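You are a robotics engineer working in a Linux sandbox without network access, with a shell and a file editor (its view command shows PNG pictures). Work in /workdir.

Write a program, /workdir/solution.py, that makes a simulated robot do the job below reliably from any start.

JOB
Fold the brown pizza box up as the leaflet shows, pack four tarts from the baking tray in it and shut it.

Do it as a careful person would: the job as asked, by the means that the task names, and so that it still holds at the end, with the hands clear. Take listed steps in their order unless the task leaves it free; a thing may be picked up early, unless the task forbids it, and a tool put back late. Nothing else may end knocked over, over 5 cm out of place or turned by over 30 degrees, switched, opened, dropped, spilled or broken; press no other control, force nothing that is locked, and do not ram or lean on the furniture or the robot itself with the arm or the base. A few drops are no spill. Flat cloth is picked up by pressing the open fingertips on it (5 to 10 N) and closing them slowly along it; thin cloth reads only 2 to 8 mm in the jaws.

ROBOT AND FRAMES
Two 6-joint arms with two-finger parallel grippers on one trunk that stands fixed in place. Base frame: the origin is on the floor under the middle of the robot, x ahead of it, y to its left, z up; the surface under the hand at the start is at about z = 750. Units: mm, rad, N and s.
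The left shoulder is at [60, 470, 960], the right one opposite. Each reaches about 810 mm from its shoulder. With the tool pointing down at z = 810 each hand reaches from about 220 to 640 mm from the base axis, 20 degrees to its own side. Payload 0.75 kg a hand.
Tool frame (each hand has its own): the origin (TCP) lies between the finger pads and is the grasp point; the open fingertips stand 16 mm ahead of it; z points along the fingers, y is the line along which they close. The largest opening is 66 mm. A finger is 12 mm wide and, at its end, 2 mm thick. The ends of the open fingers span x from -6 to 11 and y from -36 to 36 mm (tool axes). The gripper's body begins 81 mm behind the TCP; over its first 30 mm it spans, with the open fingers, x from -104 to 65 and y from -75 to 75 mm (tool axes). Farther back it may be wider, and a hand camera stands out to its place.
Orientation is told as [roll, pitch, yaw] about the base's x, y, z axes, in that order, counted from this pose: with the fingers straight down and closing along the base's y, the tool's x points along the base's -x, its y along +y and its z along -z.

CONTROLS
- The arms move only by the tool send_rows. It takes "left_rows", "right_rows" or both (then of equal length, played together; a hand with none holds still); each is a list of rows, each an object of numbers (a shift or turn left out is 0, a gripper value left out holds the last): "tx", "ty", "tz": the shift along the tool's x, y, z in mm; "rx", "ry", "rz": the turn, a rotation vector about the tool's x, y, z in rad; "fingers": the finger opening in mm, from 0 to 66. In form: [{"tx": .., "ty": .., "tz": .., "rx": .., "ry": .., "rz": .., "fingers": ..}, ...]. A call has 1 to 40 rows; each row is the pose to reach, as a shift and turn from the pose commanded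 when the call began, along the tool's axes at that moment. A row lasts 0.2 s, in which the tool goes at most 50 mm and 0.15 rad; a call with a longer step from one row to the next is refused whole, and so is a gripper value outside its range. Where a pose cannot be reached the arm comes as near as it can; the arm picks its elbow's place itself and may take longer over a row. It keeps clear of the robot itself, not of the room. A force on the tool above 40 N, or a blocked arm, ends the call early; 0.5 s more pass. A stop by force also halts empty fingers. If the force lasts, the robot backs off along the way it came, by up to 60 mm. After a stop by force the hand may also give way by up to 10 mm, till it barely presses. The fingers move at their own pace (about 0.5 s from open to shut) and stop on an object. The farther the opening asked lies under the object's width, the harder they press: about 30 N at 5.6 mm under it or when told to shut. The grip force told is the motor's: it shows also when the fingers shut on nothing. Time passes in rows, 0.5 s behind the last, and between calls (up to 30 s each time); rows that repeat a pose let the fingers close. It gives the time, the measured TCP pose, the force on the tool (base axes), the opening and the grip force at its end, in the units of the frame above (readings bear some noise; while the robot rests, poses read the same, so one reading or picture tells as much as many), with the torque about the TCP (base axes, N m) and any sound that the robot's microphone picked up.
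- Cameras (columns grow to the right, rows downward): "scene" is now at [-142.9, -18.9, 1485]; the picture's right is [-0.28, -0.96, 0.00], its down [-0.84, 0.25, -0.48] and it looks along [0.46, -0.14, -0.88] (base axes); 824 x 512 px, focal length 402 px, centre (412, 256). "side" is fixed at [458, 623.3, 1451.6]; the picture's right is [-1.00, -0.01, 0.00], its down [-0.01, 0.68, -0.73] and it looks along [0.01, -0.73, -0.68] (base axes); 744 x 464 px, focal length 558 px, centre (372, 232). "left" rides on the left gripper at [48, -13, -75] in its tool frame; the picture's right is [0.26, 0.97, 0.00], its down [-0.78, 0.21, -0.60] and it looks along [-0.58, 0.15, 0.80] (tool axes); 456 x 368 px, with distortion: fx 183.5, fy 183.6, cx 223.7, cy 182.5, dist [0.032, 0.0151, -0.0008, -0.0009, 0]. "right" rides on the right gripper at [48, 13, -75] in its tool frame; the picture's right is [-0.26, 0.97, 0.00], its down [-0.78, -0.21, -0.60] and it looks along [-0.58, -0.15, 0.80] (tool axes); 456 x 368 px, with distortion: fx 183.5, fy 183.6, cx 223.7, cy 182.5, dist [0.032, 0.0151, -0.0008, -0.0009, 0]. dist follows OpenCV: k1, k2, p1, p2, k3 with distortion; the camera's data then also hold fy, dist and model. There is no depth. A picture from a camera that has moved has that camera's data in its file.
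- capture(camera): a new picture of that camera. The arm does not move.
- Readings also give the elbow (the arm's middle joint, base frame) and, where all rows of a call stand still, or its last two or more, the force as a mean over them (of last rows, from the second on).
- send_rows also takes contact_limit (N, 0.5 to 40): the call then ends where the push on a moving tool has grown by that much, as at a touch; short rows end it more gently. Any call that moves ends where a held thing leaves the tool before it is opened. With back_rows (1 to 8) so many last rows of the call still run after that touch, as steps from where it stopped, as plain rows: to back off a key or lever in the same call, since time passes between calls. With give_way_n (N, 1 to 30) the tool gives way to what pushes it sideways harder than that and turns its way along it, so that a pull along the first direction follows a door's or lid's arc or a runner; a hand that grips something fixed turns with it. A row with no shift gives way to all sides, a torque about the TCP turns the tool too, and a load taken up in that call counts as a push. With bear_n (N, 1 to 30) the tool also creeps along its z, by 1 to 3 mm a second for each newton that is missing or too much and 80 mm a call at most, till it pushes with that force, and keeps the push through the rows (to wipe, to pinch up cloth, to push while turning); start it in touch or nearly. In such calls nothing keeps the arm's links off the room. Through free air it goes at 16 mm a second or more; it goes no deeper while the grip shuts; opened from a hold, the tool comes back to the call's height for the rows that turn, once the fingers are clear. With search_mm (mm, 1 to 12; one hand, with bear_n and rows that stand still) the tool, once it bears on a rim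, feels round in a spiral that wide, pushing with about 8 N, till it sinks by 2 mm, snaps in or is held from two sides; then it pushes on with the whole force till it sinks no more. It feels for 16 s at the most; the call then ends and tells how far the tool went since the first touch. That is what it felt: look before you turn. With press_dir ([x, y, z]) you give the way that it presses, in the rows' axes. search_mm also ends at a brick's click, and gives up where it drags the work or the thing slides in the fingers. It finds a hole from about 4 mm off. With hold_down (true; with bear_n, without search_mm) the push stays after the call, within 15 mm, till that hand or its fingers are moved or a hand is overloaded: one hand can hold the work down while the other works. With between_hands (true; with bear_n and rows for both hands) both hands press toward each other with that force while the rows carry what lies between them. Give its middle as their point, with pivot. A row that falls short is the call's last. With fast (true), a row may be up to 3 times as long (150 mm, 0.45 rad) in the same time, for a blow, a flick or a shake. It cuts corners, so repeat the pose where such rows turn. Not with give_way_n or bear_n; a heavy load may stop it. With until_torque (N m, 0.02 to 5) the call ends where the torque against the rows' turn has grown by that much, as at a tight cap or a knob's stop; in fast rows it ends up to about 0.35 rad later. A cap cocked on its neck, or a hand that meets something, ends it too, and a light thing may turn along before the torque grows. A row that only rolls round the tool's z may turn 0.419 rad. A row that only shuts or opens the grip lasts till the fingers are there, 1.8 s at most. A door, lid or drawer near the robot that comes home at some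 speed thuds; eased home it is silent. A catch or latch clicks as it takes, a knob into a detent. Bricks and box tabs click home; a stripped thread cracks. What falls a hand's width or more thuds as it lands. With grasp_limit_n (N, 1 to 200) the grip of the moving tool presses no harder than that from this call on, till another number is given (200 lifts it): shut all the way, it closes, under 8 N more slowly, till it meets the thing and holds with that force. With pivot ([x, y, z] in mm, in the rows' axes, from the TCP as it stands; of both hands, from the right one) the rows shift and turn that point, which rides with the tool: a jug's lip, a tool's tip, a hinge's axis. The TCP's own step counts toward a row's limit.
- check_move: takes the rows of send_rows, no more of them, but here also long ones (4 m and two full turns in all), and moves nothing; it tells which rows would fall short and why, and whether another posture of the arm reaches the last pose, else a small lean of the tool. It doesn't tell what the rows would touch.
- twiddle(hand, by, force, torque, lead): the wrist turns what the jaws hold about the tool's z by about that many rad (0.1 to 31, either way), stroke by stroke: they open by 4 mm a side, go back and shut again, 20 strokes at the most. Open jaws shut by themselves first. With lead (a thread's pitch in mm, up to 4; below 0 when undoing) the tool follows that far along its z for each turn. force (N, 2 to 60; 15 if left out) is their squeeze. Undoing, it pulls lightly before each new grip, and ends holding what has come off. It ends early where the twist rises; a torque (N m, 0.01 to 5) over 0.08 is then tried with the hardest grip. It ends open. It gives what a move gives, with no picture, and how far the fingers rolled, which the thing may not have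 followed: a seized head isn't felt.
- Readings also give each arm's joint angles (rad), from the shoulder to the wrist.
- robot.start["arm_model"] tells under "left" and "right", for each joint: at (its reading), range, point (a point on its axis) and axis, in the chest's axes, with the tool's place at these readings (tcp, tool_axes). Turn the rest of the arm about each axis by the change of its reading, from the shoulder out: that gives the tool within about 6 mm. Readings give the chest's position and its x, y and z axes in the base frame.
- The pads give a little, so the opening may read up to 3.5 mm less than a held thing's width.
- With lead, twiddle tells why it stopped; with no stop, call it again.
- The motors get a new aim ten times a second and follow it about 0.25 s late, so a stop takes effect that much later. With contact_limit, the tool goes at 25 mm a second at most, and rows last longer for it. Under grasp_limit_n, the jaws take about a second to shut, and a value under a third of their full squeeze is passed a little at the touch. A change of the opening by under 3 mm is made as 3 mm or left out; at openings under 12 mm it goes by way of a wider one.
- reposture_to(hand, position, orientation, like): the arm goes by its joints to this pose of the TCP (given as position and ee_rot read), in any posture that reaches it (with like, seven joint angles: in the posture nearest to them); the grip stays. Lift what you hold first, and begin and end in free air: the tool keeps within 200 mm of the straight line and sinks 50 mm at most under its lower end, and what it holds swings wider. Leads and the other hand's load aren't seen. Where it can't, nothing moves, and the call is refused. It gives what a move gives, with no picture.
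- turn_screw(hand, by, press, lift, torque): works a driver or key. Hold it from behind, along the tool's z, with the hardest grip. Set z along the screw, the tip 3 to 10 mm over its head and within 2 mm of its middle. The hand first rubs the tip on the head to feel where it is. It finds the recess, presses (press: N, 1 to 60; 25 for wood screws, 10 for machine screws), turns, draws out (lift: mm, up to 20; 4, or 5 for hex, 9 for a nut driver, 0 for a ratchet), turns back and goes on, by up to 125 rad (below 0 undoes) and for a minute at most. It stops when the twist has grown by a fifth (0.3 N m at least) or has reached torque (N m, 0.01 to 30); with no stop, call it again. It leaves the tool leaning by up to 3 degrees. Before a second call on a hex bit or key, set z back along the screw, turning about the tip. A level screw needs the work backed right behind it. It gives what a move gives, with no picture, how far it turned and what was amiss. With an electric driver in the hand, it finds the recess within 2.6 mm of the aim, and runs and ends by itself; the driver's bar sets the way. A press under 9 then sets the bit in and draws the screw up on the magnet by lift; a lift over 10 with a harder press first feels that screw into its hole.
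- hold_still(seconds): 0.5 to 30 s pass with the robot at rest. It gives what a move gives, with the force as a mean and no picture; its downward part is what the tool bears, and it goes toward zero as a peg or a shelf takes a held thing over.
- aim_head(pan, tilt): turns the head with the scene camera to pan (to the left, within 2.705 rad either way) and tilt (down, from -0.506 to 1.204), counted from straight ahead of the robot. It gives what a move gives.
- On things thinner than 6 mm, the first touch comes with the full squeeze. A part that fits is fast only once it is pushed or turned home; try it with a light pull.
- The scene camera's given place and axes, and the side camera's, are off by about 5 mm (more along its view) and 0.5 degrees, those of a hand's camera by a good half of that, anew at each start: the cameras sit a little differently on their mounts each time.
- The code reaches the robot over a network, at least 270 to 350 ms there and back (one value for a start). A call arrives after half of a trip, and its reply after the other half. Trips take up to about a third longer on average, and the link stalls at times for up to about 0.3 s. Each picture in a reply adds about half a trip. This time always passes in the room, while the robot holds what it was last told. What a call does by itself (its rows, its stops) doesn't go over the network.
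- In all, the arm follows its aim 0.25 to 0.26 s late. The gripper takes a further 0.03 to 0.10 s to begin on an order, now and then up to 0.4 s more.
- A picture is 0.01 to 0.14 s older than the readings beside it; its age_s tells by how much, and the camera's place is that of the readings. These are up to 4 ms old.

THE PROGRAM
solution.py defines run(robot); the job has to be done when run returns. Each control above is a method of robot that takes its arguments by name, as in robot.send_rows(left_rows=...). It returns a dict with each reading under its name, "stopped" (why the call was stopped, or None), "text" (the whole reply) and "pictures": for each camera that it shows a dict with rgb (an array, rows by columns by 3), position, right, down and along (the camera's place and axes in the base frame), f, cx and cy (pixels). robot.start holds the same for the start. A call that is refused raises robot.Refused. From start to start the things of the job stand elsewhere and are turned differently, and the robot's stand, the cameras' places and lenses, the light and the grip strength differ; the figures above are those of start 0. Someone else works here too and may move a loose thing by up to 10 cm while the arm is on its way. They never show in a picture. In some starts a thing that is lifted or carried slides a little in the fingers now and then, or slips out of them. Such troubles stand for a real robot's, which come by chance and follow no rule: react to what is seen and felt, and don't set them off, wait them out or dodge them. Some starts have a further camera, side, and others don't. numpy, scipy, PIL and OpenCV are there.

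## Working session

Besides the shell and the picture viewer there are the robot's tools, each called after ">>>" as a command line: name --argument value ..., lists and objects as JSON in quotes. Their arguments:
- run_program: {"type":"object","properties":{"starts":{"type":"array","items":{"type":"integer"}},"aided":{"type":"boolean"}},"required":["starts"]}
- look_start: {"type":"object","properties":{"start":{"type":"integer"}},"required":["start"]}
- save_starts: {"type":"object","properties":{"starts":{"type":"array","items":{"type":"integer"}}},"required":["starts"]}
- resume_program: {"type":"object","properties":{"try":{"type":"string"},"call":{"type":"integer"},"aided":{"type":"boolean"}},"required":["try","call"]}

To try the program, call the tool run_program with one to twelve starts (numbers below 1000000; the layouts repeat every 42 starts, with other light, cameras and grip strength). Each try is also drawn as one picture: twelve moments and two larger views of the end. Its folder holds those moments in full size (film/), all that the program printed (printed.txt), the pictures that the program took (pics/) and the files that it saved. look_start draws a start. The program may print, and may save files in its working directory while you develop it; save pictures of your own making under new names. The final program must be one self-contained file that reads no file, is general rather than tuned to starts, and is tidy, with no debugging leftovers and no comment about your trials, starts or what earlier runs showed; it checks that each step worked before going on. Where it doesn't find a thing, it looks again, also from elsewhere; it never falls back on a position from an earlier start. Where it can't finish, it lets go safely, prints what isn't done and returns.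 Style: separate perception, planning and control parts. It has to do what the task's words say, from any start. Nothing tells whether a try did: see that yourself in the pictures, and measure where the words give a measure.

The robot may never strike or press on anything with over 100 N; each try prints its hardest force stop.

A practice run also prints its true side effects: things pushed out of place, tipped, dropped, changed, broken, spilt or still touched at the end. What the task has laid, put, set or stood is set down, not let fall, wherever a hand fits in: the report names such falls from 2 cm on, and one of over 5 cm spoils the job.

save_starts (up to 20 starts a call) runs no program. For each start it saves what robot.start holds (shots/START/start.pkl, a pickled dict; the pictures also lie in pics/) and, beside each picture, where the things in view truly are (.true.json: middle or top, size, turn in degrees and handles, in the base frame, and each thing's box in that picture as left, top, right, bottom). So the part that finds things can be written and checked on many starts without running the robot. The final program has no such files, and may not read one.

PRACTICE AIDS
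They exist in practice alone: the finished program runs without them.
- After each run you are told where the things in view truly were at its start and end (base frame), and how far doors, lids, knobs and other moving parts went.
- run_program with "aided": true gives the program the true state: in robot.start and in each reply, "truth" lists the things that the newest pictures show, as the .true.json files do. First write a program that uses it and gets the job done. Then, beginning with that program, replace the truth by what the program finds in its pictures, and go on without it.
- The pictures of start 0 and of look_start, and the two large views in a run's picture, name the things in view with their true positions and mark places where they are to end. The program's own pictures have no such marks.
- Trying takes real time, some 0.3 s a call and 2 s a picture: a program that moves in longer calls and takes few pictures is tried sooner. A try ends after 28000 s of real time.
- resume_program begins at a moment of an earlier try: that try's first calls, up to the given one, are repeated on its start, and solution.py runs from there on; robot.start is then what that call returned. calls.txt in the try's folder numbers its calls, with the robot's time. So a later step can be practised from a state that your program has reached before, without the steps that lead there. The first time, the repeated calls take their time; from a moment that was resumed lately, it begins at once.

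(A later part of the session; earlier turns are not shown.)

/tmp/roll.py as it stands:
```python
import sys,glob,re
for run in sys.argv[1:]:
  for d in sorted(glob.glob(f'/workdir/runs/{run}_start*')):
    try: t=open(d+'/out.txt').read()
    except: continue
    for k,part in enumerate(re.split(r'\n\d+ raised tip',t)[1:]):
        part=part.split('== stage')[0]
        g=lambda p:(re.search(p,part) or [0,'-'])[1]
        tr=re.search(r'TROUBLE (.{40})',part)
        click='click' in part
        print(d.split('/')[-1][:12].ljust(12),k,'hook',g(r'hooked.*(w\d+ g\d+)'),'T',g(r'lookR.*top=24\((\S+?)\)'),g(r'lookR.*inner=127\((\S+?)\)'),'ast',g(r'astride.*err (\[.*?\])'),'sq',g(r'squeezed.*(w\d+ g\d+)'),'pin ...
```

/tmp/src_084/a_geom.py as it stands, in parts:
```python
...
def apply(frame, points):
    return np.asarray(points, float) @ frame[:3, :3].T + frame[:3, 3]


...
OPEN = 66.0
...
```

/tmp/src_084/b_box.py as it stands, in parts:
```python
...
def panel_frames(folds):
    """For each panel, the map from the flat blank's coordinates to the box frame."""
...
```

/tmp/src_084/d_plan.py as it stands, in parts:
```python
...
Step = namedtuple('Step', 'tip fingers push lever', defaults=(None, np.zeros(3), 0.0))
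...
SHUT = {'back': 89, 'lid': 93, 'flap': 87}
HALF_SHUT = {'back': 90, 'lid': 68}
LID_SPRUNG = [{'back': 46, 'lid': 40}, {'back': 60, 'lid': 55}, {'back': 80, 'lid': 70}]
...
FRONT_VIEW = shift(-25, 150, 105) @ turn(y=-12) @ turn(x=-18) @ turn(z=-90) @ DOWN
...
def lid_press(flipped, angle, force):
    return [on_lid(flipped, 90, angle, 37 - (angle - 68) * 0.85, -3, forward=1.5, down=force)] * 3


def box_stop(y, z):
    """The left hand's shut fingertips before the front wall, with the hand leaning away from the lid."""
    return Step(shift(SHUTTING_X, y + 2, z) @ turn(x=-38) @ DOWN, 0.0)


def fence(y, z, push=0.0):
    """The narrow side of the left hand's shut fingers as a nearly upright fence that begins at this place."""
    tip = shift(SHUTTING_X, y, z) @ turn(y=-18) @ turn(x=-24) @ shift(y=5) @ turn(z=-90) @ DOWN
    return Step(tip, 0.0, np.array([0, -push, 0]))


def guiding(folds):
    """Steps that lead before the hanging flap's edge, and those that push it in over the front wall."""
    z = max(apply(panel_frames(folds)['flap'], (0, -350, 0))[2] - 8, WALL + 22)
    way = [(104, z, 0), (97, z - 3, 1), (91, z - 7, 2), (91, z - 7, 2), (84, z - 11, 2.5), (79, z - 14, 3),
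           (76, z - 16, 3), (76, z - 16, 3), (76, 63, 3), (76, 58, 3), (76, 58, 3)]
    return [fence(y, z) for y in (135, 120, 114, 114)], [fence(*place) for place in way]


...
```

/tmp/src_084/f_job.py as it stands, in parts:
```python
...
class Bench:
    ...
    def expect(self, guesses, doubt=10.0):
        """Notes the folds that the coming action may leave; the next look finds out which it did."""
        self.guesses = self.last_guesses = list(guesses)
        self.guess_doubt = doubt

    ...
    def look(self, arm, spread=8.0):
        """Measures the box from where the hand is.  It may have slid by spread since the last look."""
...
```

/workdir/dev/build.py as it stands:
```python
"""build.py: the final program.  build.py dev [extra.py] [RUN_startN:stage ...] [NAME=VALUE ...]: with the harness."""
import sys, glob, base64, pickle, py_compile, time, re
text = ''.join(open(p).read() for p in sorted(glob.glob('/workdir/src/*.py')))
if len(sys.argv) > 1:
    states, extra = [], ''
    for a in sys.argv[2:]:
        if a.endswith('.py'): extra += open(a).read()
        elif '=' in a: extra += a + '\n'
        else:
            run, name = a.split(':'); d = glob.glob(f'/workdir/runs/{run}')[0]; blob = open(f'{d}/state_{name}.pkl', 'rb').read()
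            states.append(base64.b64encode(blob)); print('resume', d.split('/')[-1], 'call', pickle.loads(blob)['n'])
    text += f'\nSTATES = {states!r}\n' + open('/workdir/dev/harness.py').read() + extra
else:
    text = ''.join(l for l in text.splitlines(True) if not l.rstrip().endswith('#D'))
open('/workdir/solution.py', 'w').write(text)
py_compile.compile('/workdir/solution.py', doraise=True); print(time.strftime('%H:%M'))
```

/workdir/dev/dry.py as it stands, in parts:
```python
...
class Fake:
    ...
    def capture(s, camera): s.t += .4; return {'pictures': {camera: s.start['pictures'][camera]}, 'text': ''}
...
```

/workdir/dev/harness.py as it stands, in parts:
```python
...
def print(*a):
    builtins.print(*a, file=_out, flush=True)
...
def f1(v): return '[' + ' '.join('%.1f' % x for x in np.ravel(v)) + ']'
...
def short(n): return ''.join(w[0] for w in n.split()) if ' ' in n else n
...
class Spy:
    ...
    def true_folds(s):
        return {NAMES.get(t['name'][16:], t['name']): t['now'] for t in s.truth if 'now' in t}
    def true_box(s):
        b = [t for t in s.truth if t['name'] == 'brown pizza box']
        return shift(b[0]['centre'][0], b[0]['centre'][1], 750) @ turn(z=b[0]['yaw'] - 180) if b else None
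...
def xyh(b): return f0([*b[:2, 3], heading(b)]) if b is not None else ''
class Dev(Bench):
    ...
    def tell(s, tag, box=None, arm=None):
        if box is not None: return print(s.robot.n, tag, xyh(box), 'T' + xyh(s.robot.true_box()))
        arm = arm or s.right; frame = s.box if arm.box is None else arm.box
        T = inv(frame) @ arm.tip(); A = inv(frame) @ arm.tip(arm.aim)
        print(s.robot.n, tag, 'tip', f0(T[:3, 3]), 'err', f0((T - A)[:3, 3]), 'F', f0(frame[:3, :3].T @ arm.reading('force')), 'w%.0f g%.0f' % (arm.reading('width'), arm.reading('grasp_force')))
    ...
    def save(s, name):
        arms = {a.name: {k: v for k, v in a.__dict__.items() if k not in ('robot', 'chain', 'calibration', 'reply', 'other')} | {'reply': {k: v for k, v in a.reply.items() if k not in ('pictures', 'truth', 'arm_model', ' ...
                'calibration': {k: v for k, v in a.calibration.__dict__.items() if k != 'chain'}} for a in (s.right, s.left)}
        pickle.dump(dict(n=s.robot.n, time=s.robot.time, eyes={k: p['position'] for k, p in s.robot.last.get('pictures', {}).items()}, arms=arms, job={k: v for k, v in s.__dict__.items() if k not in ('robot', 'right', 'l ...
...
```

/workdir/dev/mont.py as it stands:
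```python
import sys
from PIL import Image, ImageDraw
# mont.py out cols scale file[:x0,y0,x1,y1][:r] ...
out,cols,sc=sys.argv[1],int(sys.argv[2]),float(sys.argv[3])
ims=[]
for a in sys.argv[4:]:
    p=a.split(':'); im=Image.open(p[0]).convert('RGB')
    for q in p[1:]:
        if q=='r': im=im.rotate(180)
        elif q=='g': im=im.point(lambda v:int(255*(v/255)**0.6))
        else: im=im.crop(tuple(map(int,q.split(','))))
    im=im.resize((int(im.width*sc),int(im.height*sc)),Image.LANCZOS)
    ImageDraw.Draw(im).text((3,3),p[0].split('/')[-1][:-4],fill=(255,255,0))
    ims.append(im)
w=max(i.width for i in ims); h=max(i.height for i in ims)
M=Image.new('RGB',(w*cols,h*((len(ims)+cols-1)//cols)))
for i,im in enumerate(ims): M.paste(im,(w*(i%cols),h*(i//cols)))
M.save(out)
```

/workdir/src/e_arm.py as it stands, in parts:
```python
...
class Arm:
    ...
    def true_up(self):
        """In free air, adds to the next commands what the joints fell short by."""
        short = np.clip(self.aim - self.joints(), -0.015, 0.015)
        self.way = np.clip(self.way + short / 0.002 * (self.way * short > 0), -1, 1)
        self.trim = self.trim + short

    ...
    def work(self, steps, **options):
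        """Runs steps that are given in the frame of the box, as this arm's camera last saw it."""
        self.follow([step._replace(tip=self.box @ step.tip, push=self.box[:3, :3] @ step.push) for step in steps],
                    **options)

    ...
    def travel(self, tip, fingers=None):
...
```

View /workdir/runs/087_start94/film.png

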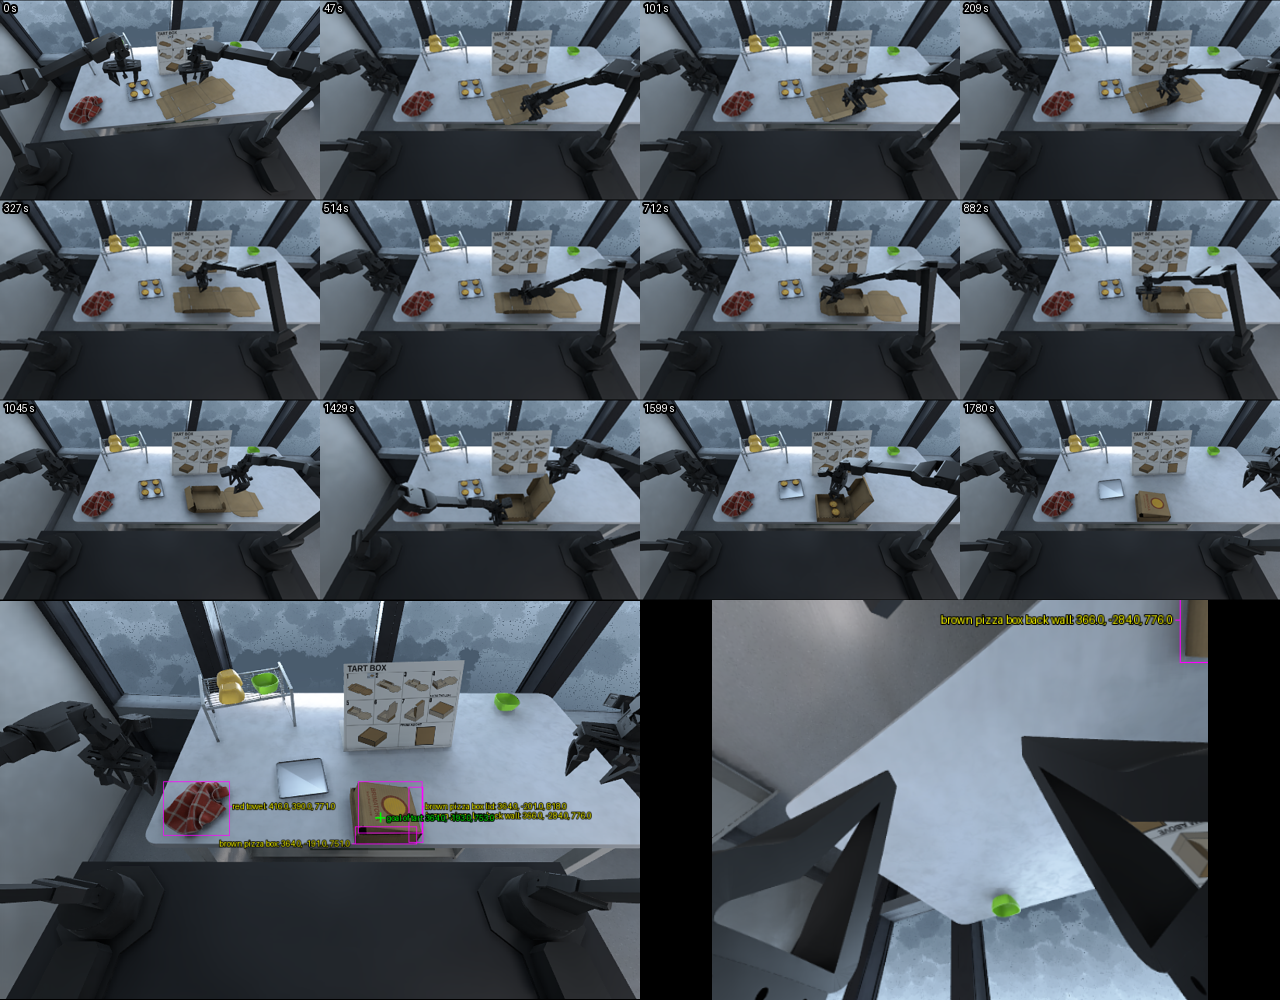

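```bash
cd /workdir && ls runs/087_start94/pics | tail -30; ls runs/087_start94/film; for d in runs/087_start* runs/084_start*; do echo "$d $(grep -E ' (lowered|guided|harder|home) ' $d/out.txt | awk '{printf "%s%s%s%s/%s%s%s F%s%s%s | ", substr($2,1,2),$4,","$5,","$6,$8,","$9,","$10,$12,","$13,","$14}')"; done
```

```text
747_right.json
747_right.png
756_right.json
756_right.png
757_right.json
757_right.png
759_scene.json
759_scene.png
761_left.json
761_left.png
763_left.json
763_left.png
774_right.json
774_right.png
776_right.json
776_right.png
785_right.json
785_right.png
786_right.json
786_right.png
788_left.json
788_left.png
793_right.json
793_right.png
802_left.json
802_left.png
818_scene.json
818_scene.png
820_right.json
820_right.png
00_0s.png
01_47s.png
02_101s.png
03_209s.png
04_327s.png
05_514s.png
06_712s.png
07_882s.png
08_1045s.png
09_1429s.png
10_1599s.png
11_1780s.png
runs/087_start100 lo[-24,-67,49]/[-4,-1,-2] F[-0,-1,-1] | gu[-18,78,58]/[1,-2,2] F[0,2,2] | ha[-22,-68,46]/[-2,-3,2] F[-3,-6,13] | ho[-25,-69,38]/[-5,-3,-2] F[-0,-1,3] | 
runs/087_start103 lo[-22,-65,50]/[-2,0,-1] F[-1,-1,-3] | gu[-23,78,57]/[-3,-3,1] F[0,4,2] | ha[-23,-68,42]/[-3,-3,-2] F[-2,-3,3] | ho[-24,-66,39]/[-4,-0,-1] F[-1,-1,3] | 
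runs/087_start104 lo[-22,-65,50]/[-2,0,-1] F[-0,-0,-1] | gu[-16,80,59]/[3,-1,3] F[1,0,2] | ha[-22,-69,43]/[-2,-4,-1] F[-2,-1,4] | ho[-23,-68,38]/[-3,-2,-2] F[-1,-1,3] | 
runs/087_start106 lo[-23,-64,50]/[-3,1,-1] F[-1,-0,-1] | gu[-19,78,60]/[0,-3,4] F[2,1,2] | ha[-21,-68,43]/[-1,-3,-1] F[-0,-2,3] | ho[-23,-67,39]/[-3,-1,-2] F[-0,-1,4] | 
runs/087_start56 lo[-23,-63,50]/[-3,2,-0] F[-0,-1,0] | gu[-22,77,58]/[-2,-3,2] F[-1,4,2] | ha[-21,-67,47]/[-1,-2,3] F[0,-4,11] | ho[-24,-66,41]/[-4,0,1] F[-2,-1,3] | 
runs/087_start86 lo[-25,-64,49]/[-5,1,-2] F[-1,-1,-2] | gu[-21,76,58]/[-1,-5,2] F[1,1,2] | ha[-21,-67,47]/[-1,-2,3] F[-3,-5,15] | ho[-25,-66,38]/[-5,0,-2] F[-0,-1,3] | 
runs/087_start88 lo[-25,-64,49]/[-5,1,-2] F[0,0,-2] | gu[-20,79,59]/[-0,-2,3] F[-0,2,1] | ha[-24,-68,42]/[-4,-3,-2] F[-2,-2,4] | ho[-25,-68,37]/[-5,-2,-3] F[-2,-2,5] | 
runs/087_start92 lo[-24,-64,50]/[-4,2,-0] F[0,-1,-1] | gu[-21,76,60]/[-2,-4,4] F[0,3,2] | ha[-24,-67,44]/[-4,-2,-1] F[1,-3,5] | ho[-24,-65,40]/[-4,1,-1] F[2,0,3] | 
runs/087_start94 lo[-25,-70,50]/[-5,-4,-0] F[-1,-0,-3] | gu[-21,78,61]/[-2,-2,5] F[1,1,2] | ha[-21,-71,49]/[-1,-6,5] F[-5,-5,22] | 
runs/087_start95 lo[-20,-63,49]/[-0,2,-2] F[-0,-2,-2] | gu[-15,82,54]/[5,1,-2] F[-1,5,2] | ha[-20,-65,46]/[-0,0,2] F[-2,-5,14] | ho[-24,-63,38]/[-4,2,-3] F[-1,-1,3] | 
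runs/087_start96 lo[-27,-67,47]/[-7,-2,-4] F[0,-2,0] | gu[-19,77,59]/[-0,-3,3] F[-0,2,2] | ha[-29,-68,37]/[-9,-3,-7] F[-1,-0,3] | ho[-27,-66,38]/[-7,-1,-2] F[-4,-4,17] | 
runs/087_start99 lo[-22,-64,49]/[-2,1,-2] F[-0,-1,-1] | gu[-19,79,58]/[1,-2,2] F[0,2,2] | ha[-22,-68,42]/[-2,-3,-2] F[-2,-2,4] | ho[-22,-67,39]/[-2,-1,-1] F[-1,-1,4] | 
runs/084_start101 lo[-22,-64,50]/[-2,1,-1] F[-1,-1,-1] | gu[-17,77,59]/[2,-3,3] F[-1,2,1] | ha[-22,-67,42]/[-2,-2,-2] F[-1,-1,4] | ho[-23,-67,38]/[-3,-1,-2] F[-1,-1,4] | 
runs/084_start105 lo[-25,-67,50]/[-5,-2,-1] F[-0,-0,-1] | gu[-18,78,60]/[2,-2,4] F[0,2,2] | ha[-24,-69,44]/[-4,-4,0] F[-0,-1,6] | ho[-25,-69,38]/[-5,-4,-2] F[-1,-1,4] | 
runs/084_start111 lo[-22,-63,50]/[-2,2,-1] F[1,-2,-0] | gu[-20,78,59]/[-1,-3,3] F[2,2,2] | ha[-21,-67,44]/[-1,-2,-1] F[-1,-3,3] | ho[-23,-67,38]/[-3,-1,-2] F[-2,-1,4] | 
runs/084_start56 lo[-19,-66,50]/[1,-1,-0] F[-1,-4,1] | gu[-21,78,57]/[-1,-3,1] F[0,3,2] | ha[-21,-66,45]/[-1,-1,1] F[-1,-2,2] | ho[-22,-65,42]/[-2,1,1] F[-0,0,1] | 
runs/084_start85 lo[-22,-64,52]/[-2,1,1] F[0,-1,-1] | gu[-21,77,58]/[-2,-4,2] F[0,2,2] | ha[-20,-68,44]/[-0,-3,-0] F[-1,-2,2] | ho[-21,-66,40]/[-1,-0,-0] F[0,-1,3] | 
runs/084_start87 lo[-25,-64,49]/[-5,1,-2] F[-0,-2,-3] | gu[-21,77,60]/[-1,-4,4] F[1,1,2] | ha[-22,-65,46]/[-2,-0,2] F[-2,-5,11] | ho[-27,-64,38]/[-7,1,-2] F[-1,-1,2] | 
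runs/084_start90 lo[-25,-65,50]/[-5,0,-1] F[0,-0,-1] | gu[-19,77,60]/[0,-3,4] F[1,1,2] | ha[-24,-69,41]/[-4,-4,-3] F[-1,-2,2] | ho[-24,-67,38]/[-4,-1,-2] F[0,-2,4] | 
runs/084_start91 lo[-21,-66,50]/[-1,-0,-1] F[-0,-0,-1] | gu[-20,76,59]/[-1,-5,3] F[0,1,3] | ha[-20,-68,43]/[0,-3,-1] F[-1,-1,2] | ho[-19,-68,39]/[1,-2,-1] F[-2,-1,3] | 
runs/084_start93 lo[-24,-65,50]/[-4,0,-0] F[-2,-1,-2] | gu[-19,77,60]/[0,-3,4] F[1,1,2] | ha[-23,-69,42]/[-3,-4,-2] F[-0,-2,3] | ho[-23,-68,39]/[-3,-2,-2] F[-1,-2,4] | 
runs/084_start95 lo[-19,-70,50]/[1,-5,-1] F[-1,-3,1] | gu[-17,79,58]/[3,-1,2] F[1,2,1] | ha[-18,-69,47]/[2,-4,3] F[-5,-7,17] | ho[-20,-67,42]/[-0,-1,1] F[-1,-1,12] | 
runs/084_start97 lo[-25,-67,50]/[-5,-2,-1] F[-1,-4,-1] | gu[-21,78,59]/[-1,-3,3] F[1,1,1] | ha[-26,-68,42]/[-6,-3,-2] F[-2,-3,3] | ho[-26,-67,38]/[-6,-1,-2] F[-1,-1,3] | 
runs/084_start98 lo[-22,-64,49]/[-2,1,-2] F[-1,-2,-1] | gu[-18,78,59]/[1,-2,3] F[1,2,3] | ha[-19,-66,46]/[1,-1,2] F[-5,-6,16] | ho[-22,-66,39]/[-2,-0,-1] F[0,-1,4] | 
```

```bash
cd /workdir && cat src/b_box.py
```

```text
# ==========================================================================
# The box: panels of the flat blank, each hinged to its parent
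# ==========================================================================

CARD = 2.8
WALL = 48.0
SIDES = {'near': -1, 'far': 1}
Panel = namedtuple('Panel', 'parent crease axis outline')


def mirrored(outline):
    return [(-x, y) for x, y in outline[::-1]]


def blank_panels():
    def across(parent, crease, way, half):
        return Panel(parent, (0, crease), (way, 0), half + mirrored(half))

    panels = {
        'floor': across(None, 0, 1, [(86.5, -91.5), (86.5, 91.5)]),
        'front': across('floor', 91.5, 1, [(86.5, 91.5), (86.5, 139.5)]),
        'top': across('front', 139.5, 1, [(82.5, 139.5), (82.5, 146.4)]),
        'inner': across('top', 146.4, 1, [(82.5, 146.4), (82.5, 191.5), (64, 191.5),
                                          (62, 194), (31, 194), (29, 191.5)]),
        'back': across('floor', -91.5, -1, [(86.5, -139.5), (86.5, -91.5)]),
        'lid': across('back', -139.5, -1, [(82, -312), (82, -139.5)]),
        'flap': across('lid', -312, -1, [(66, -350), (77, -312)]),
    }
    for name, sign in SIDES.items():
        place = list if sign > 0 else mirrored
        side = name + ' side'
        panels[side] = Panel('floor', (86.5 * sign, 0), (0, -sign), place(
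            [(86.5, -88), (134.5, -88), (134.5, 88), (86.5, 88)]))
        panels[name + ' front ear'] = Panel(side, (0, 88), (1, 0), place(
            [(89.5, 88), (133, 88), (133, 128), (120, 146.5), (89.5, 146.5)]))
        panels[name + ' back ear'] = Panel(side, (0, -88), (-1, 0), place(
            [(89.5, -142), (120, -142), (133, -124), (133, -88), (89.5, -88)]))
        panels[name + ' wing'] = Panel('lid', (82 * sign, 0), (0, -sign), place(
            [(82, -303), (121, -291), (121, -187), (109, -168), (95, -153), (82, -147)]))
    return panels


PANELS = blank_panels()
SLOTS = [[(x - 18, 82), (x - 18, 87), (x + 18, 87), (x + 18, 82)] for x in (47, -47)]


def panel_frames(folds):
    """For each panel, the map from the flat blank's coordinates to the box frame."""
    frames = {None: np.eye(4)}
    for name, panel in PANELS.items():
        hinge = np.array([*panel.crease, CARD / 2])
        rotation = turn(*np.multiply(panel.axis, folds.get(name, 0.0)))[:3, :3]
        frames[name] = frames[panel.parent] @ pose(rotation, hinge - rotation @ hinge)
    del frames[None]
    return frames


def edge_samples(gap=5.0):
    """Rows of panel number, place and direction along all edges of the blank."""
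    rows = []
    for number, (name, panel) in enumerate(PANELS.items()):
        for outline in [panel.outline] + (SLOTS if name == 'floor' else []):
            corners = np.array(outline, float)
            for a, b in zip(corners, np.roll(corners, -1, 0)):
                count = int(np.linalg.norm(b - a) / gap + 0.1)
                rows += [(number, *(a + (i + 0.5) / count * (b - a)), *unit(b - a)) for i in range(count)]
    return np.array(rows)


EDGES = edge_samples()


def ray_hits(frames, eye, points):
    """Per panel and point, where the ray through the point meets the panel: 1 at the point, inf if never."""
    hits = np.full((len(PANELS), len(points)), np.inf)
    for number, (name, panel) in enumerate(PANELS.items()):
        back = inv(frames[name])
        start = apply(back, eye)
        way = apply(back, points) - start
        with np.errstate(all='ignore'):
            share = (CARD / 2 - start[2]) / way[:, 2]
            spot = start + share[:, None] * way
        met = (share > 0) & inside(panel.outline, spot)
        for slot in SLOTS if name == 'floor' else []:
            met &= ~inside(slot, spot)
        hits[number, met] = share[met]
    return hits
```

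```bash
cd /workdir && python3 dev/mont.py /tmp/m.png 2 1.6 runs/087_start94/pics/802_left.png runs/087_start94/pics/820_right.png $(ls runs/087_start92/pics/*_left.png | tail -2); python3 - <<'EOF'
from PIL import Image
im = Image.open('/workdir/runs/087_start94/pics/818_scene.png'); print(im.size)
im.crop((400,200,620,380)).resize((880,720), Image.LANCZOS).save('/tmp/m2.png')
EOF
tail -32 runs/087_start94/calls.txt | cut -c1-220
```

```text
(824, 512)
727 1707.5 s send_rows
728 1709.2 s send_rows
729 1711.0 s send_rows
730 1716.1 s send_rows
731 1716.4 s capture
732 1721.0 s send_rows
733 1723.0 s send_rows
734 1725.0 s send_rows
735 1731.6 s send_rows
736 1733.1 s send_rows
737 1734.7 s send_rows
738 1738.6 s send_rows
739 1738.9 s capture
740 1741.0 s send_rows
741 1744.1 s send_rows
742 1747.3 s send_rows
743 1749.4 s send_rows
744 1751.8 s send_rows
745 1753.9 s send_rows
746 1754.9 s reposture_to
747 1757.4 s send_rows
748 1759.8 s send_rows
749 1763.1 s send_rows
750 1764.1 s reposture_to
751 1765.5 s send_rows
752 1767.3 s send_rows
753 1770.0 s send_rows
754 1771.3 s aim_head
755 1771.6 s capture
756 1776.2 s send_rows
757 1776.5 s capture
758 1780.2 s send_rows
```

View /tmp/m.png

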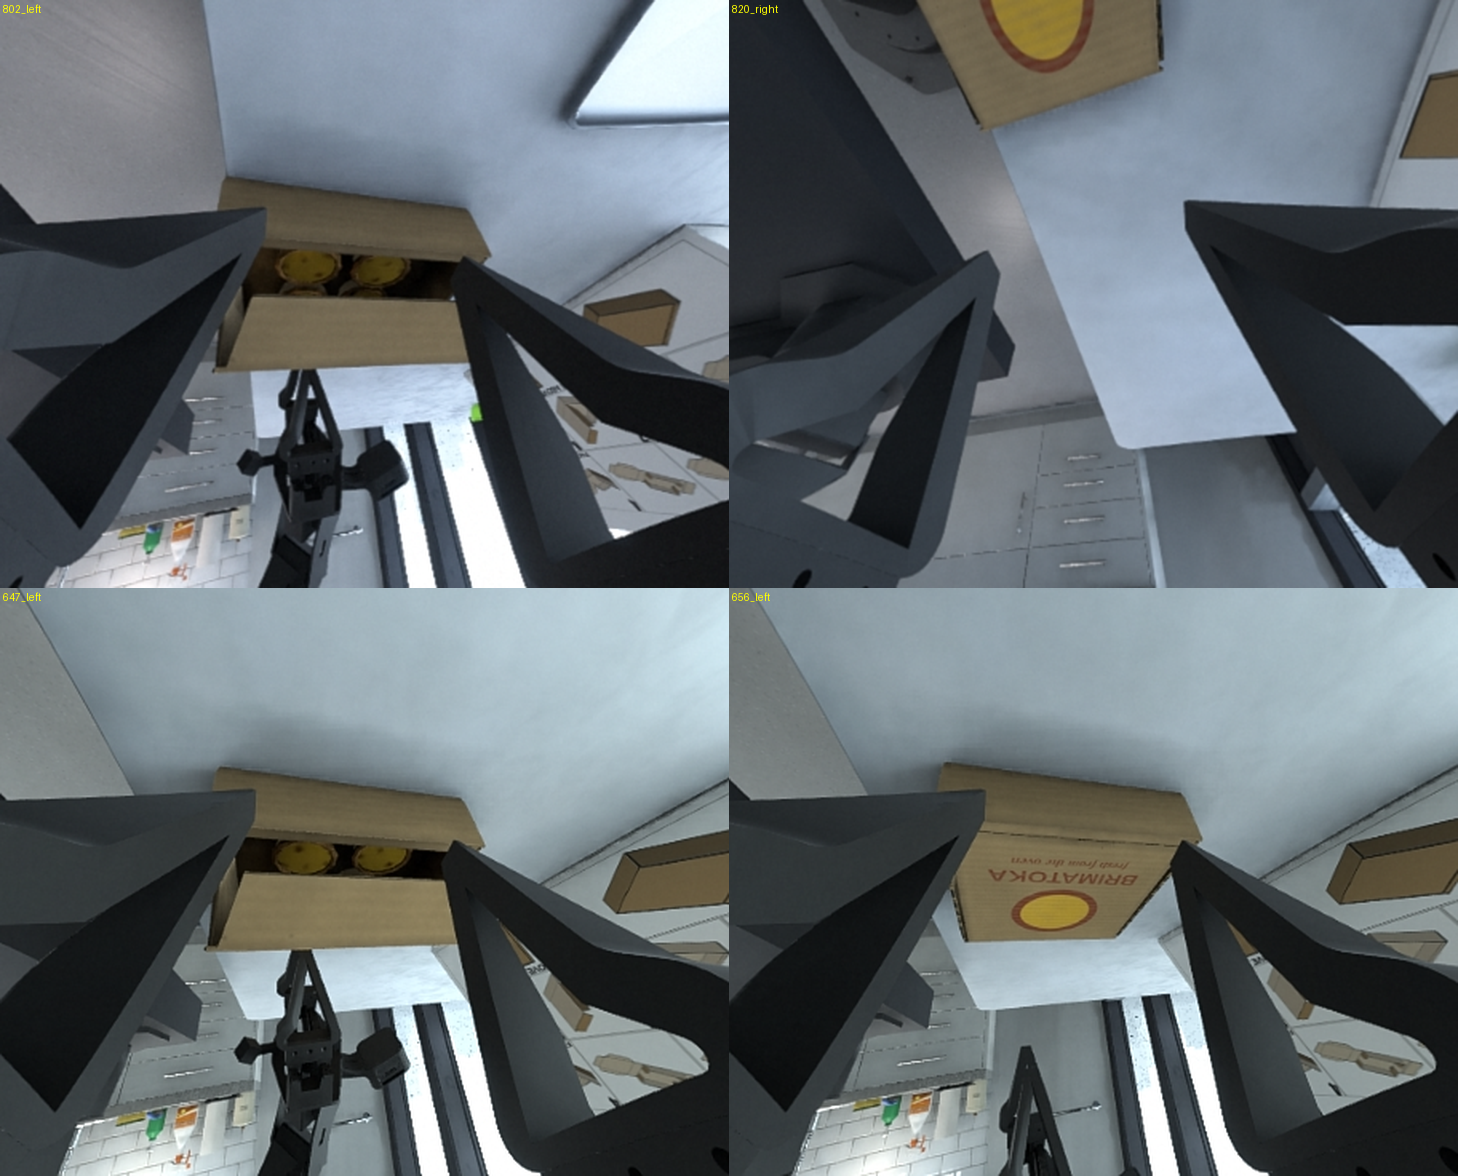

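View /tmp/m2.png

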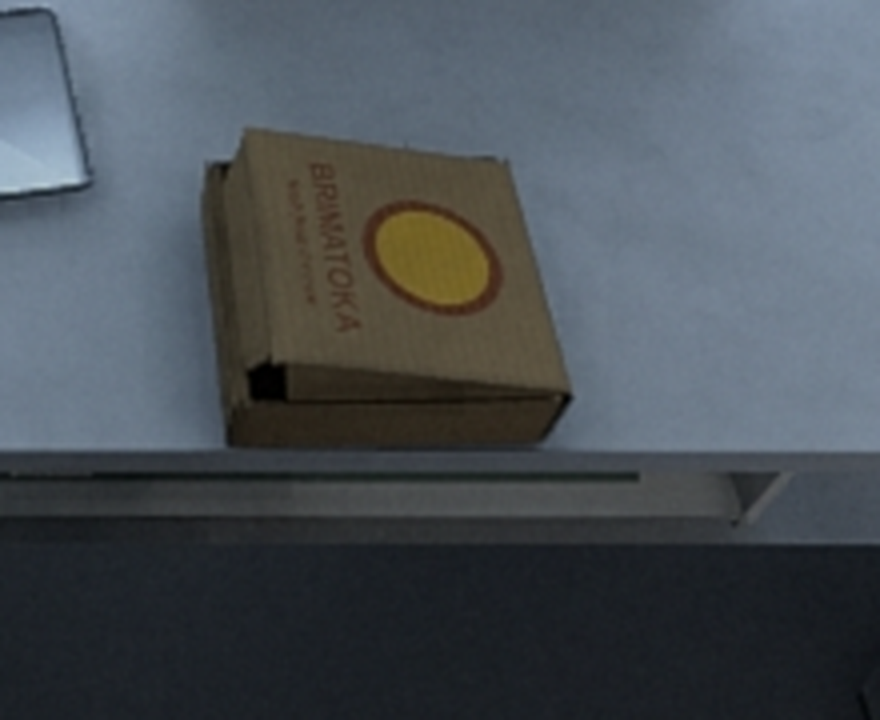

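```bash
cd /workdir && cat > dev/z4.py <<'EOF'
def edge(bench, tag):
    s = bench; s.robot.capture(camera='scene'); tf = s.robot.true_folds(); b = s.robot.true_box()
    s.robot.capture(camera='left'); tf = tf | s.robot.true_folds()
    s.robot.capture(camera='right'); tf = tf | s.robot.true_folds()
    F = panel_frames(s.folds | tf)['flap']
    out = [f1(apply(F, (0, -312 - r, 0))[1:]) for r in (0, 28, 38)]
    print('  TRUE', tag, xyh(b), {short(k): round(tf.get(k, -1)) for k in ('back', 'lid', 'flap', 'front', 'top', 'inner')}, *out)
def tuck_flap(bench, flipped):
    left, right = bench.left, bench.right
    left.work([box_stop(102, 32), box_stop(120, 38), box_stop(145, 60), box_stop(160, 100)])
    left.travel(left.box @ FRONT_VIEW, OPEN)
    bench.expect([HALF_SHUT])
    bench.look(left, 5)
    bench.expect(LID_SPRUNG + [SHUT])
    near, push = guiding(bench.folds)
    edge(bench, 'looked')
    left.work(near)
    left.true_up()
    left.work(push)
    bench.tell('guided', arm=left); edge(bench, 'guided')
    for a, f in ((76, 4), (80, 6), (82, 9), (82, 13)):
        right.work(lid_press(flipped, a, f) * (1 + (a == 82)))
        left.reply = right.reply
        bench.tell('press %d %d' % (a, f)); bench.tell('  left', arm=left); edge(bench, 'press')
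    left.work([fence(*place) for place in ((76, 63, 3), (76, 70, 2), (80, 74, 0), (95, 78), (120, 90))]
              + [Step(FRONT_VIEW, OPEN)] * 3)
    right.reply = left.reply
    bench.tell('left'); edge(bench, 'left')
EOF
python3 dev/build.py dev dev/z4.py 087_start94:8 MAX_TROUBLES=1 PEEK=False
```

```text
resume 087_start94 call 724
10:36
```

>>> resume_program --try "087_start94" --call 724 --aided true

```text
start 94: the program ran to its end; ended at 1786 s after 51 calls; force stops 2, the hardest at 42 N; side effects: tart was let fall 4 cm into its place; picture: runs/088_start94/film.png
truly, at the start (base frame, mm): brown pizza box middle [418.0, -247.0, 751.0], turned -162.0 degrees; tart middle [488.0, 103.0, 764.0], turned -111.0 degrees; brown pizza box inside top [418.0, -248.0, 753.0], turned -162.0 degrees; tart middle [584.0, 33.0, 764.0], turned 99.0 degrees; tart middle [571.0, 116.0, 764.0], turned 149.0 degrees; tart middle [501.0, 20.0, 764.0], turned -161.0 degrees; brown pizza box right side middle [312.0, -281.0, 751.0], turned to 0.0 degrees (shut 90.0, open 0.0); brown pizza box front wall middle [382.0, -137.0, 751.0], turned to -0.0 degrees (shut 90.0, open 0.0); brown pizza box right front ear middle [277.0, -169.0, 751.0], turned to -0.0 degrees (shut 90.0, open 0.0); brown pizza box wall top middle [374.0, -111.0, 751.0], turned to -0.0 degrees (shut 90.0, open 0.0); brown pizza box inner wall middle [366.0, -85.0, 751.0], turned to 0.0 degrees (shut 90.0, open 0.0); brown pizza box back wall middle [453.0, -357.0, 751.0], turned to -0.0 degrees (shut 90.0, open 0.0); brown pizza box right back ear middle [348.0, -390.0, 751.0], turned to 0.0 degrees (shut 90.0, open 0.0); brown pizza box left side middle [523.0, -213.0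, 751.0], turned to 0.0 degrees (shut 90.0, open 0.0); brown pizza box left front ear middle [487.0, -101.0, 751.0], turned to -0.0 degrees (shut 90.0, open 0.0); brown pizza box left back ear middle [558.0, -323.0, 751.0], turned to 0.0 degrees (shut 90.0, open 0.0)
truly, at the end (base frame, mm): brown pizza box middle [362.0, -198.0, 751.0], turned -179.0 degrees; tart middle [333.0, -224.0, 763.0], turned 180.0 degrees; brown pizza box inside top [362.0, -200.0, 753.0], turned -179.0 degrees; tart middle [392.0, -165.0, 763.0], turned 75.0 degrees; tart middle [332.0, -165.0, 763.0], turned 122.0 degrees; red towel middle [416.0, 390.0, 771.0], its own corners [[446.0, 441.0, 751.0], [460.0, 327.0, 751.0], [414.0, 352.0, 787.0], [389.0, 496.0, 751.0]], 27% lying open; brown pizza box right back ear middle [303.0, -287.0, 775.0], turned to 89.4 degrees (shut 90.0, open 0.0); brown pizza box back wall middle [363.0, -291.0, 776.0], turned to 87.5 degrees (shut 90.0, open 0.0); brown pizza box left back ear middle [423.0, -286.0, 776.0], turned to 89.4 degrees (shut 90.0, open 0.0)
truly, parts that move: brown pizza box right side turns from 90 (shut) to 0 (open) degrees: 0 at the start, 0 to 140.8 on the way, 90.1 at the end; brown pizza box front wall turns from 90 (shut) to 0 (open) degrees: -0 at the start, -0.3 to 90.6 on the way, 89.5 at the end; brown pizza box right front ear turns from 90 (shut) to 0 (open) degrees: -0 at the start, -13.2 to 144.8 on the way, 89.6 at the end; brown pizza box wall top turns from 90 (shut) to 0 (open) degrees: -0 at the start, -0 to 95.1 on the way, 91.3 at the end; brown pizza box inner wall turns from 90 (shut) to 0 (open) degrees: 0 at the start, 0 to 155.4 on the way, 89.3 at the end; brown pizza box back wall turns from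 90 (shut) to 0 (open) degrees: -0 at the start, -1.8 to 90.5 on the way, 87.5 at the end; brown pizza box right back ear turns from 90 (shut) to 0 (open) degrees: 0 at the start, -13.1 to 148.7 on the way, 89.4 at the end; brown pizza box left side turns from 90 (shut) to 0 (open) degrees: 0 at the start, 0 to 137.2 on the way, 89.6 at the end
```

```bash
cd /workdir && cut -c1-200 runs/088_start94/out.txt; diff <(cut -d' ' -f4 runs/087_start94/calls.txt | head -724) <(cut -d' ' -f4 runs/088_start94/calls.txt | head -724) | head -3
```

```text
== stage 8 shutting the box call 724 t1701
726 lookL 94/0 s0 [360 -194 0] z-1 T[361 -190 0] top=82(93) inner=96(86)
731 lookR 146/10 s1 [362 -201 -0] z-0 T[361 -191 0] top=82(93) inner=96(86)
736 lowered tip [-25 -70 50] err [-5 -4 -1] F [2 -0 -0] w66 g0
739 lookL 218/1 s2 [361 -195 -0] z0 T[361 -191 0] top=82(93) back=87(89) lid=72(70)
  TRUE looked [361 -191 0] {'back': 89, 'lid': 70, 'flap': 55, 'front': 89, 'top': 93, 'inner': -1} [69.6 112.7] [92.8 96.9] [101.1 91.3]
744 guided tip [-22 78 60] err [-2 -2 4] F [1 1 2] w0 g0
  TRUE guided [362 -194 0] {'back': 85, 'lid': 74, 'flap': 97, 'front': 89, 'top': 93, 'inner': 86} [67.0 110.8] [73.8 83.7] [76.2 73.9]
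748 press 76 4 tip [-23 -71 51] err [-3 -6 4] F [-2 -3 8] w66 g1
748   left tip [-22 81 53] err [-3 0 -3] F [1 3 -1] w0 g0
  TRUE press [362 -194 1] {'back': 86, 'lid': 78, 'flap': 95, 'front': 89, 'top': 93, 'inner': 86} [72.0 98.3] [77.4 70.8] [79.4 61.0]
752 press 80 6 tip [-24 -71 46] err [-4 -6 1] F [-1 -1 3] w66 g0
752   left tip [-23 81 53] err [-3 0 -3] F [1 1 0] w0 g0
  TRUE press [362 -197 1] {'back': 87, 'lid': 84, 'flap': 91, 'front': 89, 'top': 93, 'inner': 86} [77.5 76.2] [81.4 48.5] [82.8 38.6]
756 press 82 9 tip [-24 -73 44] err [-4 -8 -0] F [-1 -1 3] w66 g1
756   left tip [-27 79 53] err [-7 -2 -3] F [-0 1 -0] w0 g0
  TRUE press [362 -198 1] {'back': 87, 'lid': 87, 'flap': 90, 'front': 89, 'top': 92, 'inner': 87} [78.9 66.9] [81.6 39.0] [82.6 29.1]
760 press 82 13 tip [-24 -73 43] err [-4 -8 -1] F [-1 -0 4] w66 g1
760   left tip [-27 79 53] err [-7 -2 -3] F [-1 0 1] w0 g0
  TRUE press [362 -198 1] {'back': 87, 'lid': 88, 'flap': 90, 'front': 89, 'top': 92, 'inner': 87} [79.2 63.9] [81.6 36.0] [82.5 26.0]
764 left tip [-24 -73 43] err [-4 -8 -2] F [-1 -1 4] w66 g1
  TRUE left [362 -198 1] {'back': 87, 'lid': 88, 'flap': 90, 'front': 89, 'top': 92, 'inner': 87} [79.3 63.3] [81.7 35.4] [82.6 25.4]
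768 home tip [-24 -72 40] err [-4 -7 -0] F [-0 -2 4] w66 g0
771 searched -0.33 [361 -187 -0] T[362 -198 1]
771 lookL 135/51 s2 [357 -195 0] z-1 T[362 -198 1] top=82(91) inner=96(89) back=99(88) lid=93(94) flap=91(84)
== DONE call 775 t1786
real 66 s
```

```bash
cd /workdir && sed -n '/== stage 7/,/== stage 8/p' runs/087_start100/out.txt | cut -c1-200 | head -30; echo; sed -n '/INJECT/,/== stage 8/p' runs/087_start86/out.txt | cut -c1-200 | head -16; echo; for s in 95 56 94 99; do echo $s $(grep -c -E ' nip ' runs/087_start$s/out.txt) $(grep '== stage' runs/087_start$s/out.txt | awk '{print $NF}'); done; python3 /tmp/roll.py 087 | cut -c1-200
```

```text
== stage 7 packing the tarts call 539 t1302
542 lookR 122/10 s0 [353 -193 -3] z0 T[347 -196 -3] top=83(93) inner=96(86)
543 packed [0.3, 0.27, 0.39, 0.38, 0.35, 0.34] T [18 210 14] [102 295 14] [18 294 14] [102 211 14]
547 tart right [382 16] [382.3 15.4] T[376 13 764] [0.33, 0.3, 0.26, 0.46, 0.44, 0.37]
549 tart right [406 42] [405.2 42.4] T[399 41 764] [0.44, 0.42, 0.36, 0.15]
Setback: a pose is out of the right arm's reach.
549 TROUBLE a pose is out of the right arm's reach route:1269 < travel:1286 < move:1359 < pick:1866 < pack:1928 < pack_tarts:2098
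557 scan 0.74 [353 -193 -10] T[347 -196 -3]
559 lookR 156/14 s1 [352 -193 -3] z-0 T[347 -196 -3] 
562 lookR 120/10 s0 [353 -193 -3] z0 T[347 -196 -3] top=82(93) inner=96(86)
563 packed [0.3, 0.27, 0.36, 0.36, 0.35, 0.33] T [40 239 14] [102 295 14] [18 294 14] [102 211 14]
567 tart left [398 42] [397.6 41.6] T[399 41 764] [0.3, 0.26, 0.43, 0.35, 0.24, 0.23]
569 tart left [398 42] [396.8 42.2] T[399 41 764] [0.4, 0.31, 0.24, 0.17]
572 gripped tip [45 234 12] err [-0 -2 1] F [-3 2 2] w46 g2
574 INJECT mode 5 left put 0 [-9 192 39]
Setback: the arm was stopped: injected, left the tool.
576 TROUBLE the arm was stopped: injected, left the tool put:2274 < hand_over:1918 < pack_tarts:2097
584 scan 0.74 [349 -193 -10] T[347 -196 -3]
586 lookR 158/15 s1 [352 -192 -3] z-0 T[347 -196 -3] 
589 lookR 120/8 s0 [353 -193 -3] z0 T[347 -196 -3] top=82(93) inner=96(86)
590 packed [0.27, 0.25, 0.38, 0.35, 0.33, 0.32] T [-11 197 17] [102 295 14] [18 294 14] [102 211 14]
594 tart right [354 4] [354.2 3.7] T[346 1 767] [0.3, 0.26, 0.25, 0.43, 0.4, 0.37]
596 tart right [354 4] [354.5 4.3] T[346 1 767] [0.42, 0.41, 0.35]
599 gripped tip [-8 196 7] err [0 -1 -3] F [-0 -1 3] w43 g2
605 lookR 120/9 s0 [353 -193 -3] z0 T[347 -196 -3] top=82(93) inner=96(86)
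606 packed [-35 -23] [0.38, 0.36, 0.33, 0.29] T [-36 -23 13] [102 295 14] [18 294 14] [102 211 14]
610 tart left [458 10] [458.7 10.7] T[460 9 764] [0.35, 0.3, 0.26, 0.37, 0.34]
612 tart left [458 12] [457.8 11.3] T[460 9 764] [0.37, 0.33]
615 gripped tip [108 206 13] err [0 -2 1] F [-2 3 2] w45 g3
623 tart right [380 18] [380.1 18.3] T[374 16 764] [0.47, 0.44, 0.37]

487 INJECT mode 1 right put 1 [-2 163 35]
Setback: the arm was stopped: injected, left the tool.
489 TROUBLE the arm was stopped: injected, left the tool put:2274 < pack:1931 < pack_tarts:2098
497 scan 0.82 [364 -191 -2] T[353 -194 1]
499 lookR 147/3 s1 [352 -199 0] z0 T[353 -194 1] 
502 lookR 117/9 s0 [354 -199 0] z-0 T[353 -194 1] top=82(93) inner=96(86)
503 packed [0.31, 0.29, 0.42, 0.3, 0.28, 0.18] T [1 164 10] [127 393 14] [31 464 14] [114 476 14]
507 tart right [352 -36] [351.1 -35.5] T[351 -30 760] [0.31, 0.29, 0.47, 0.35, 0.34, 0.23]
Setback: a tart is not where it was seen.
509 TROUBLE a tart is not where it was seen pick:1871 < pack:1928 < pack_tarts:2098
516 scan 0.82 [364 -191 -2] T[353 -194 1]
518 lookR 144/4 s1 [352 -199 0] z0 T[353 -194 1] 
521 lookR 115/9 s0 [353 -199 0] z0 T[353 -194 1] top=82(93) inner=96(86)
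522 packed [0.33, 0.31, 0.29, 0.3, 0.29, 0.17] T [-27 230 10] [127 393 14] [31 464 14] [114 476 14]
526 tart right [322 30] [322.7 29.4] T[322 35 760] [0.31, 0.29, 0.46, 0.38, 0.34, 0.3]
528 tart right [322 28] [322.1 28.8] T[322 35 760] [0.45, 0.35, 0.32, 0.27]

95 30 t0 t17 t447 t553 t1347 t1492 t1609 t1799 t2074
56 19 t0 t29 t491 t599 t857 t1015 t1098 t1312 t1500
94 19 t0 t29 t569 t677 t1042 t1191 t1274 t1457 t1700
99 17 t0 t29 t499 t607 t907 t1170 t1254 t1452 t1699
087_start100 0 hook w28 g10 T 31 125 ast [-4 5 -2] sq w10 g14 pin [50 96 27] [1 0 -0] w13 top 46 drops 1 OK 
087_start103 0 hook w27 g8 T 15 128 ast [-6 4 -4] sq w12 g13 pin [48 93 20] [1 1 2] w11 top 52 drops 1 OK 
087_start104 0 hook w26 g8 T 21 129 ast [-7 1 -7] sq w8 g15 pin [53 87 19] [-1 -1 0] w12 top 50 drops 3 OK 
087_start106 0 hook w26 g6 T 33 124 ast [-5 2 -5] sq w8 g17 pin [52 94 24] [-1 -0 -0] w13 top 48 drops 1 OK 
087_start56  0 hook w26 g9 T 22 128 ast [-3 2 -4] sq w11 g16 pin [50 96 23] [-1 -0 -1] w14 top 45 drops 3 OK 
087_start86  0 hook w26 g5 T 26 126 ast [-5 4 -6] sq w10 g16 pin [49 94 20] [2 1 0] w12 top 51 drops 1 OK 
087_start88  0 hook w27 g10 T 32 125 ast [-5 2 -5] sq w9 g15 pin [55 89 21] [0 1 2] w12 top 50 drops 2 OK 
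087_start92  0 hook w28 g10 T 21 127 ast [-6 4 -2] sq w15 g18 pin [49 94 24] [-1 -1 0] w15 top 40 drops 0 OK 
087_start94  0 hook w27 g9 T 20 127 ast [-6 7 -5] sq w9 g16 pin [51 98 25] [-1 -1 0] w13 top 47 drops 1 OK 
087_start95  0 hook w27 g7 T 28 125 ast [-5 4 -6] sq w9 g16 pin [52 93 20] [2 1 -0] w10 top 55 drops 1 OK 
087_start96  0 hook w26 g9 T 19 129 ast [-7 2 -6] sq w10 g15 pin [52 93 25] [-1 -0 -0] w14 top 44 drops 2 OK 
087_start99  0 hook w26 g6 T 31 125 ast [-6 2 -6] sq w9 g16 pin [50 91 20] [-3 -2 -0] w12 top 50 drops 1 NO 
087_start99  1 hook w26 g3 T 47 109 ast [-7 4 -6] sq w8 g16 pin [48 93 20] [-0 0 1] w10 top 56 drops 0 OK 
```

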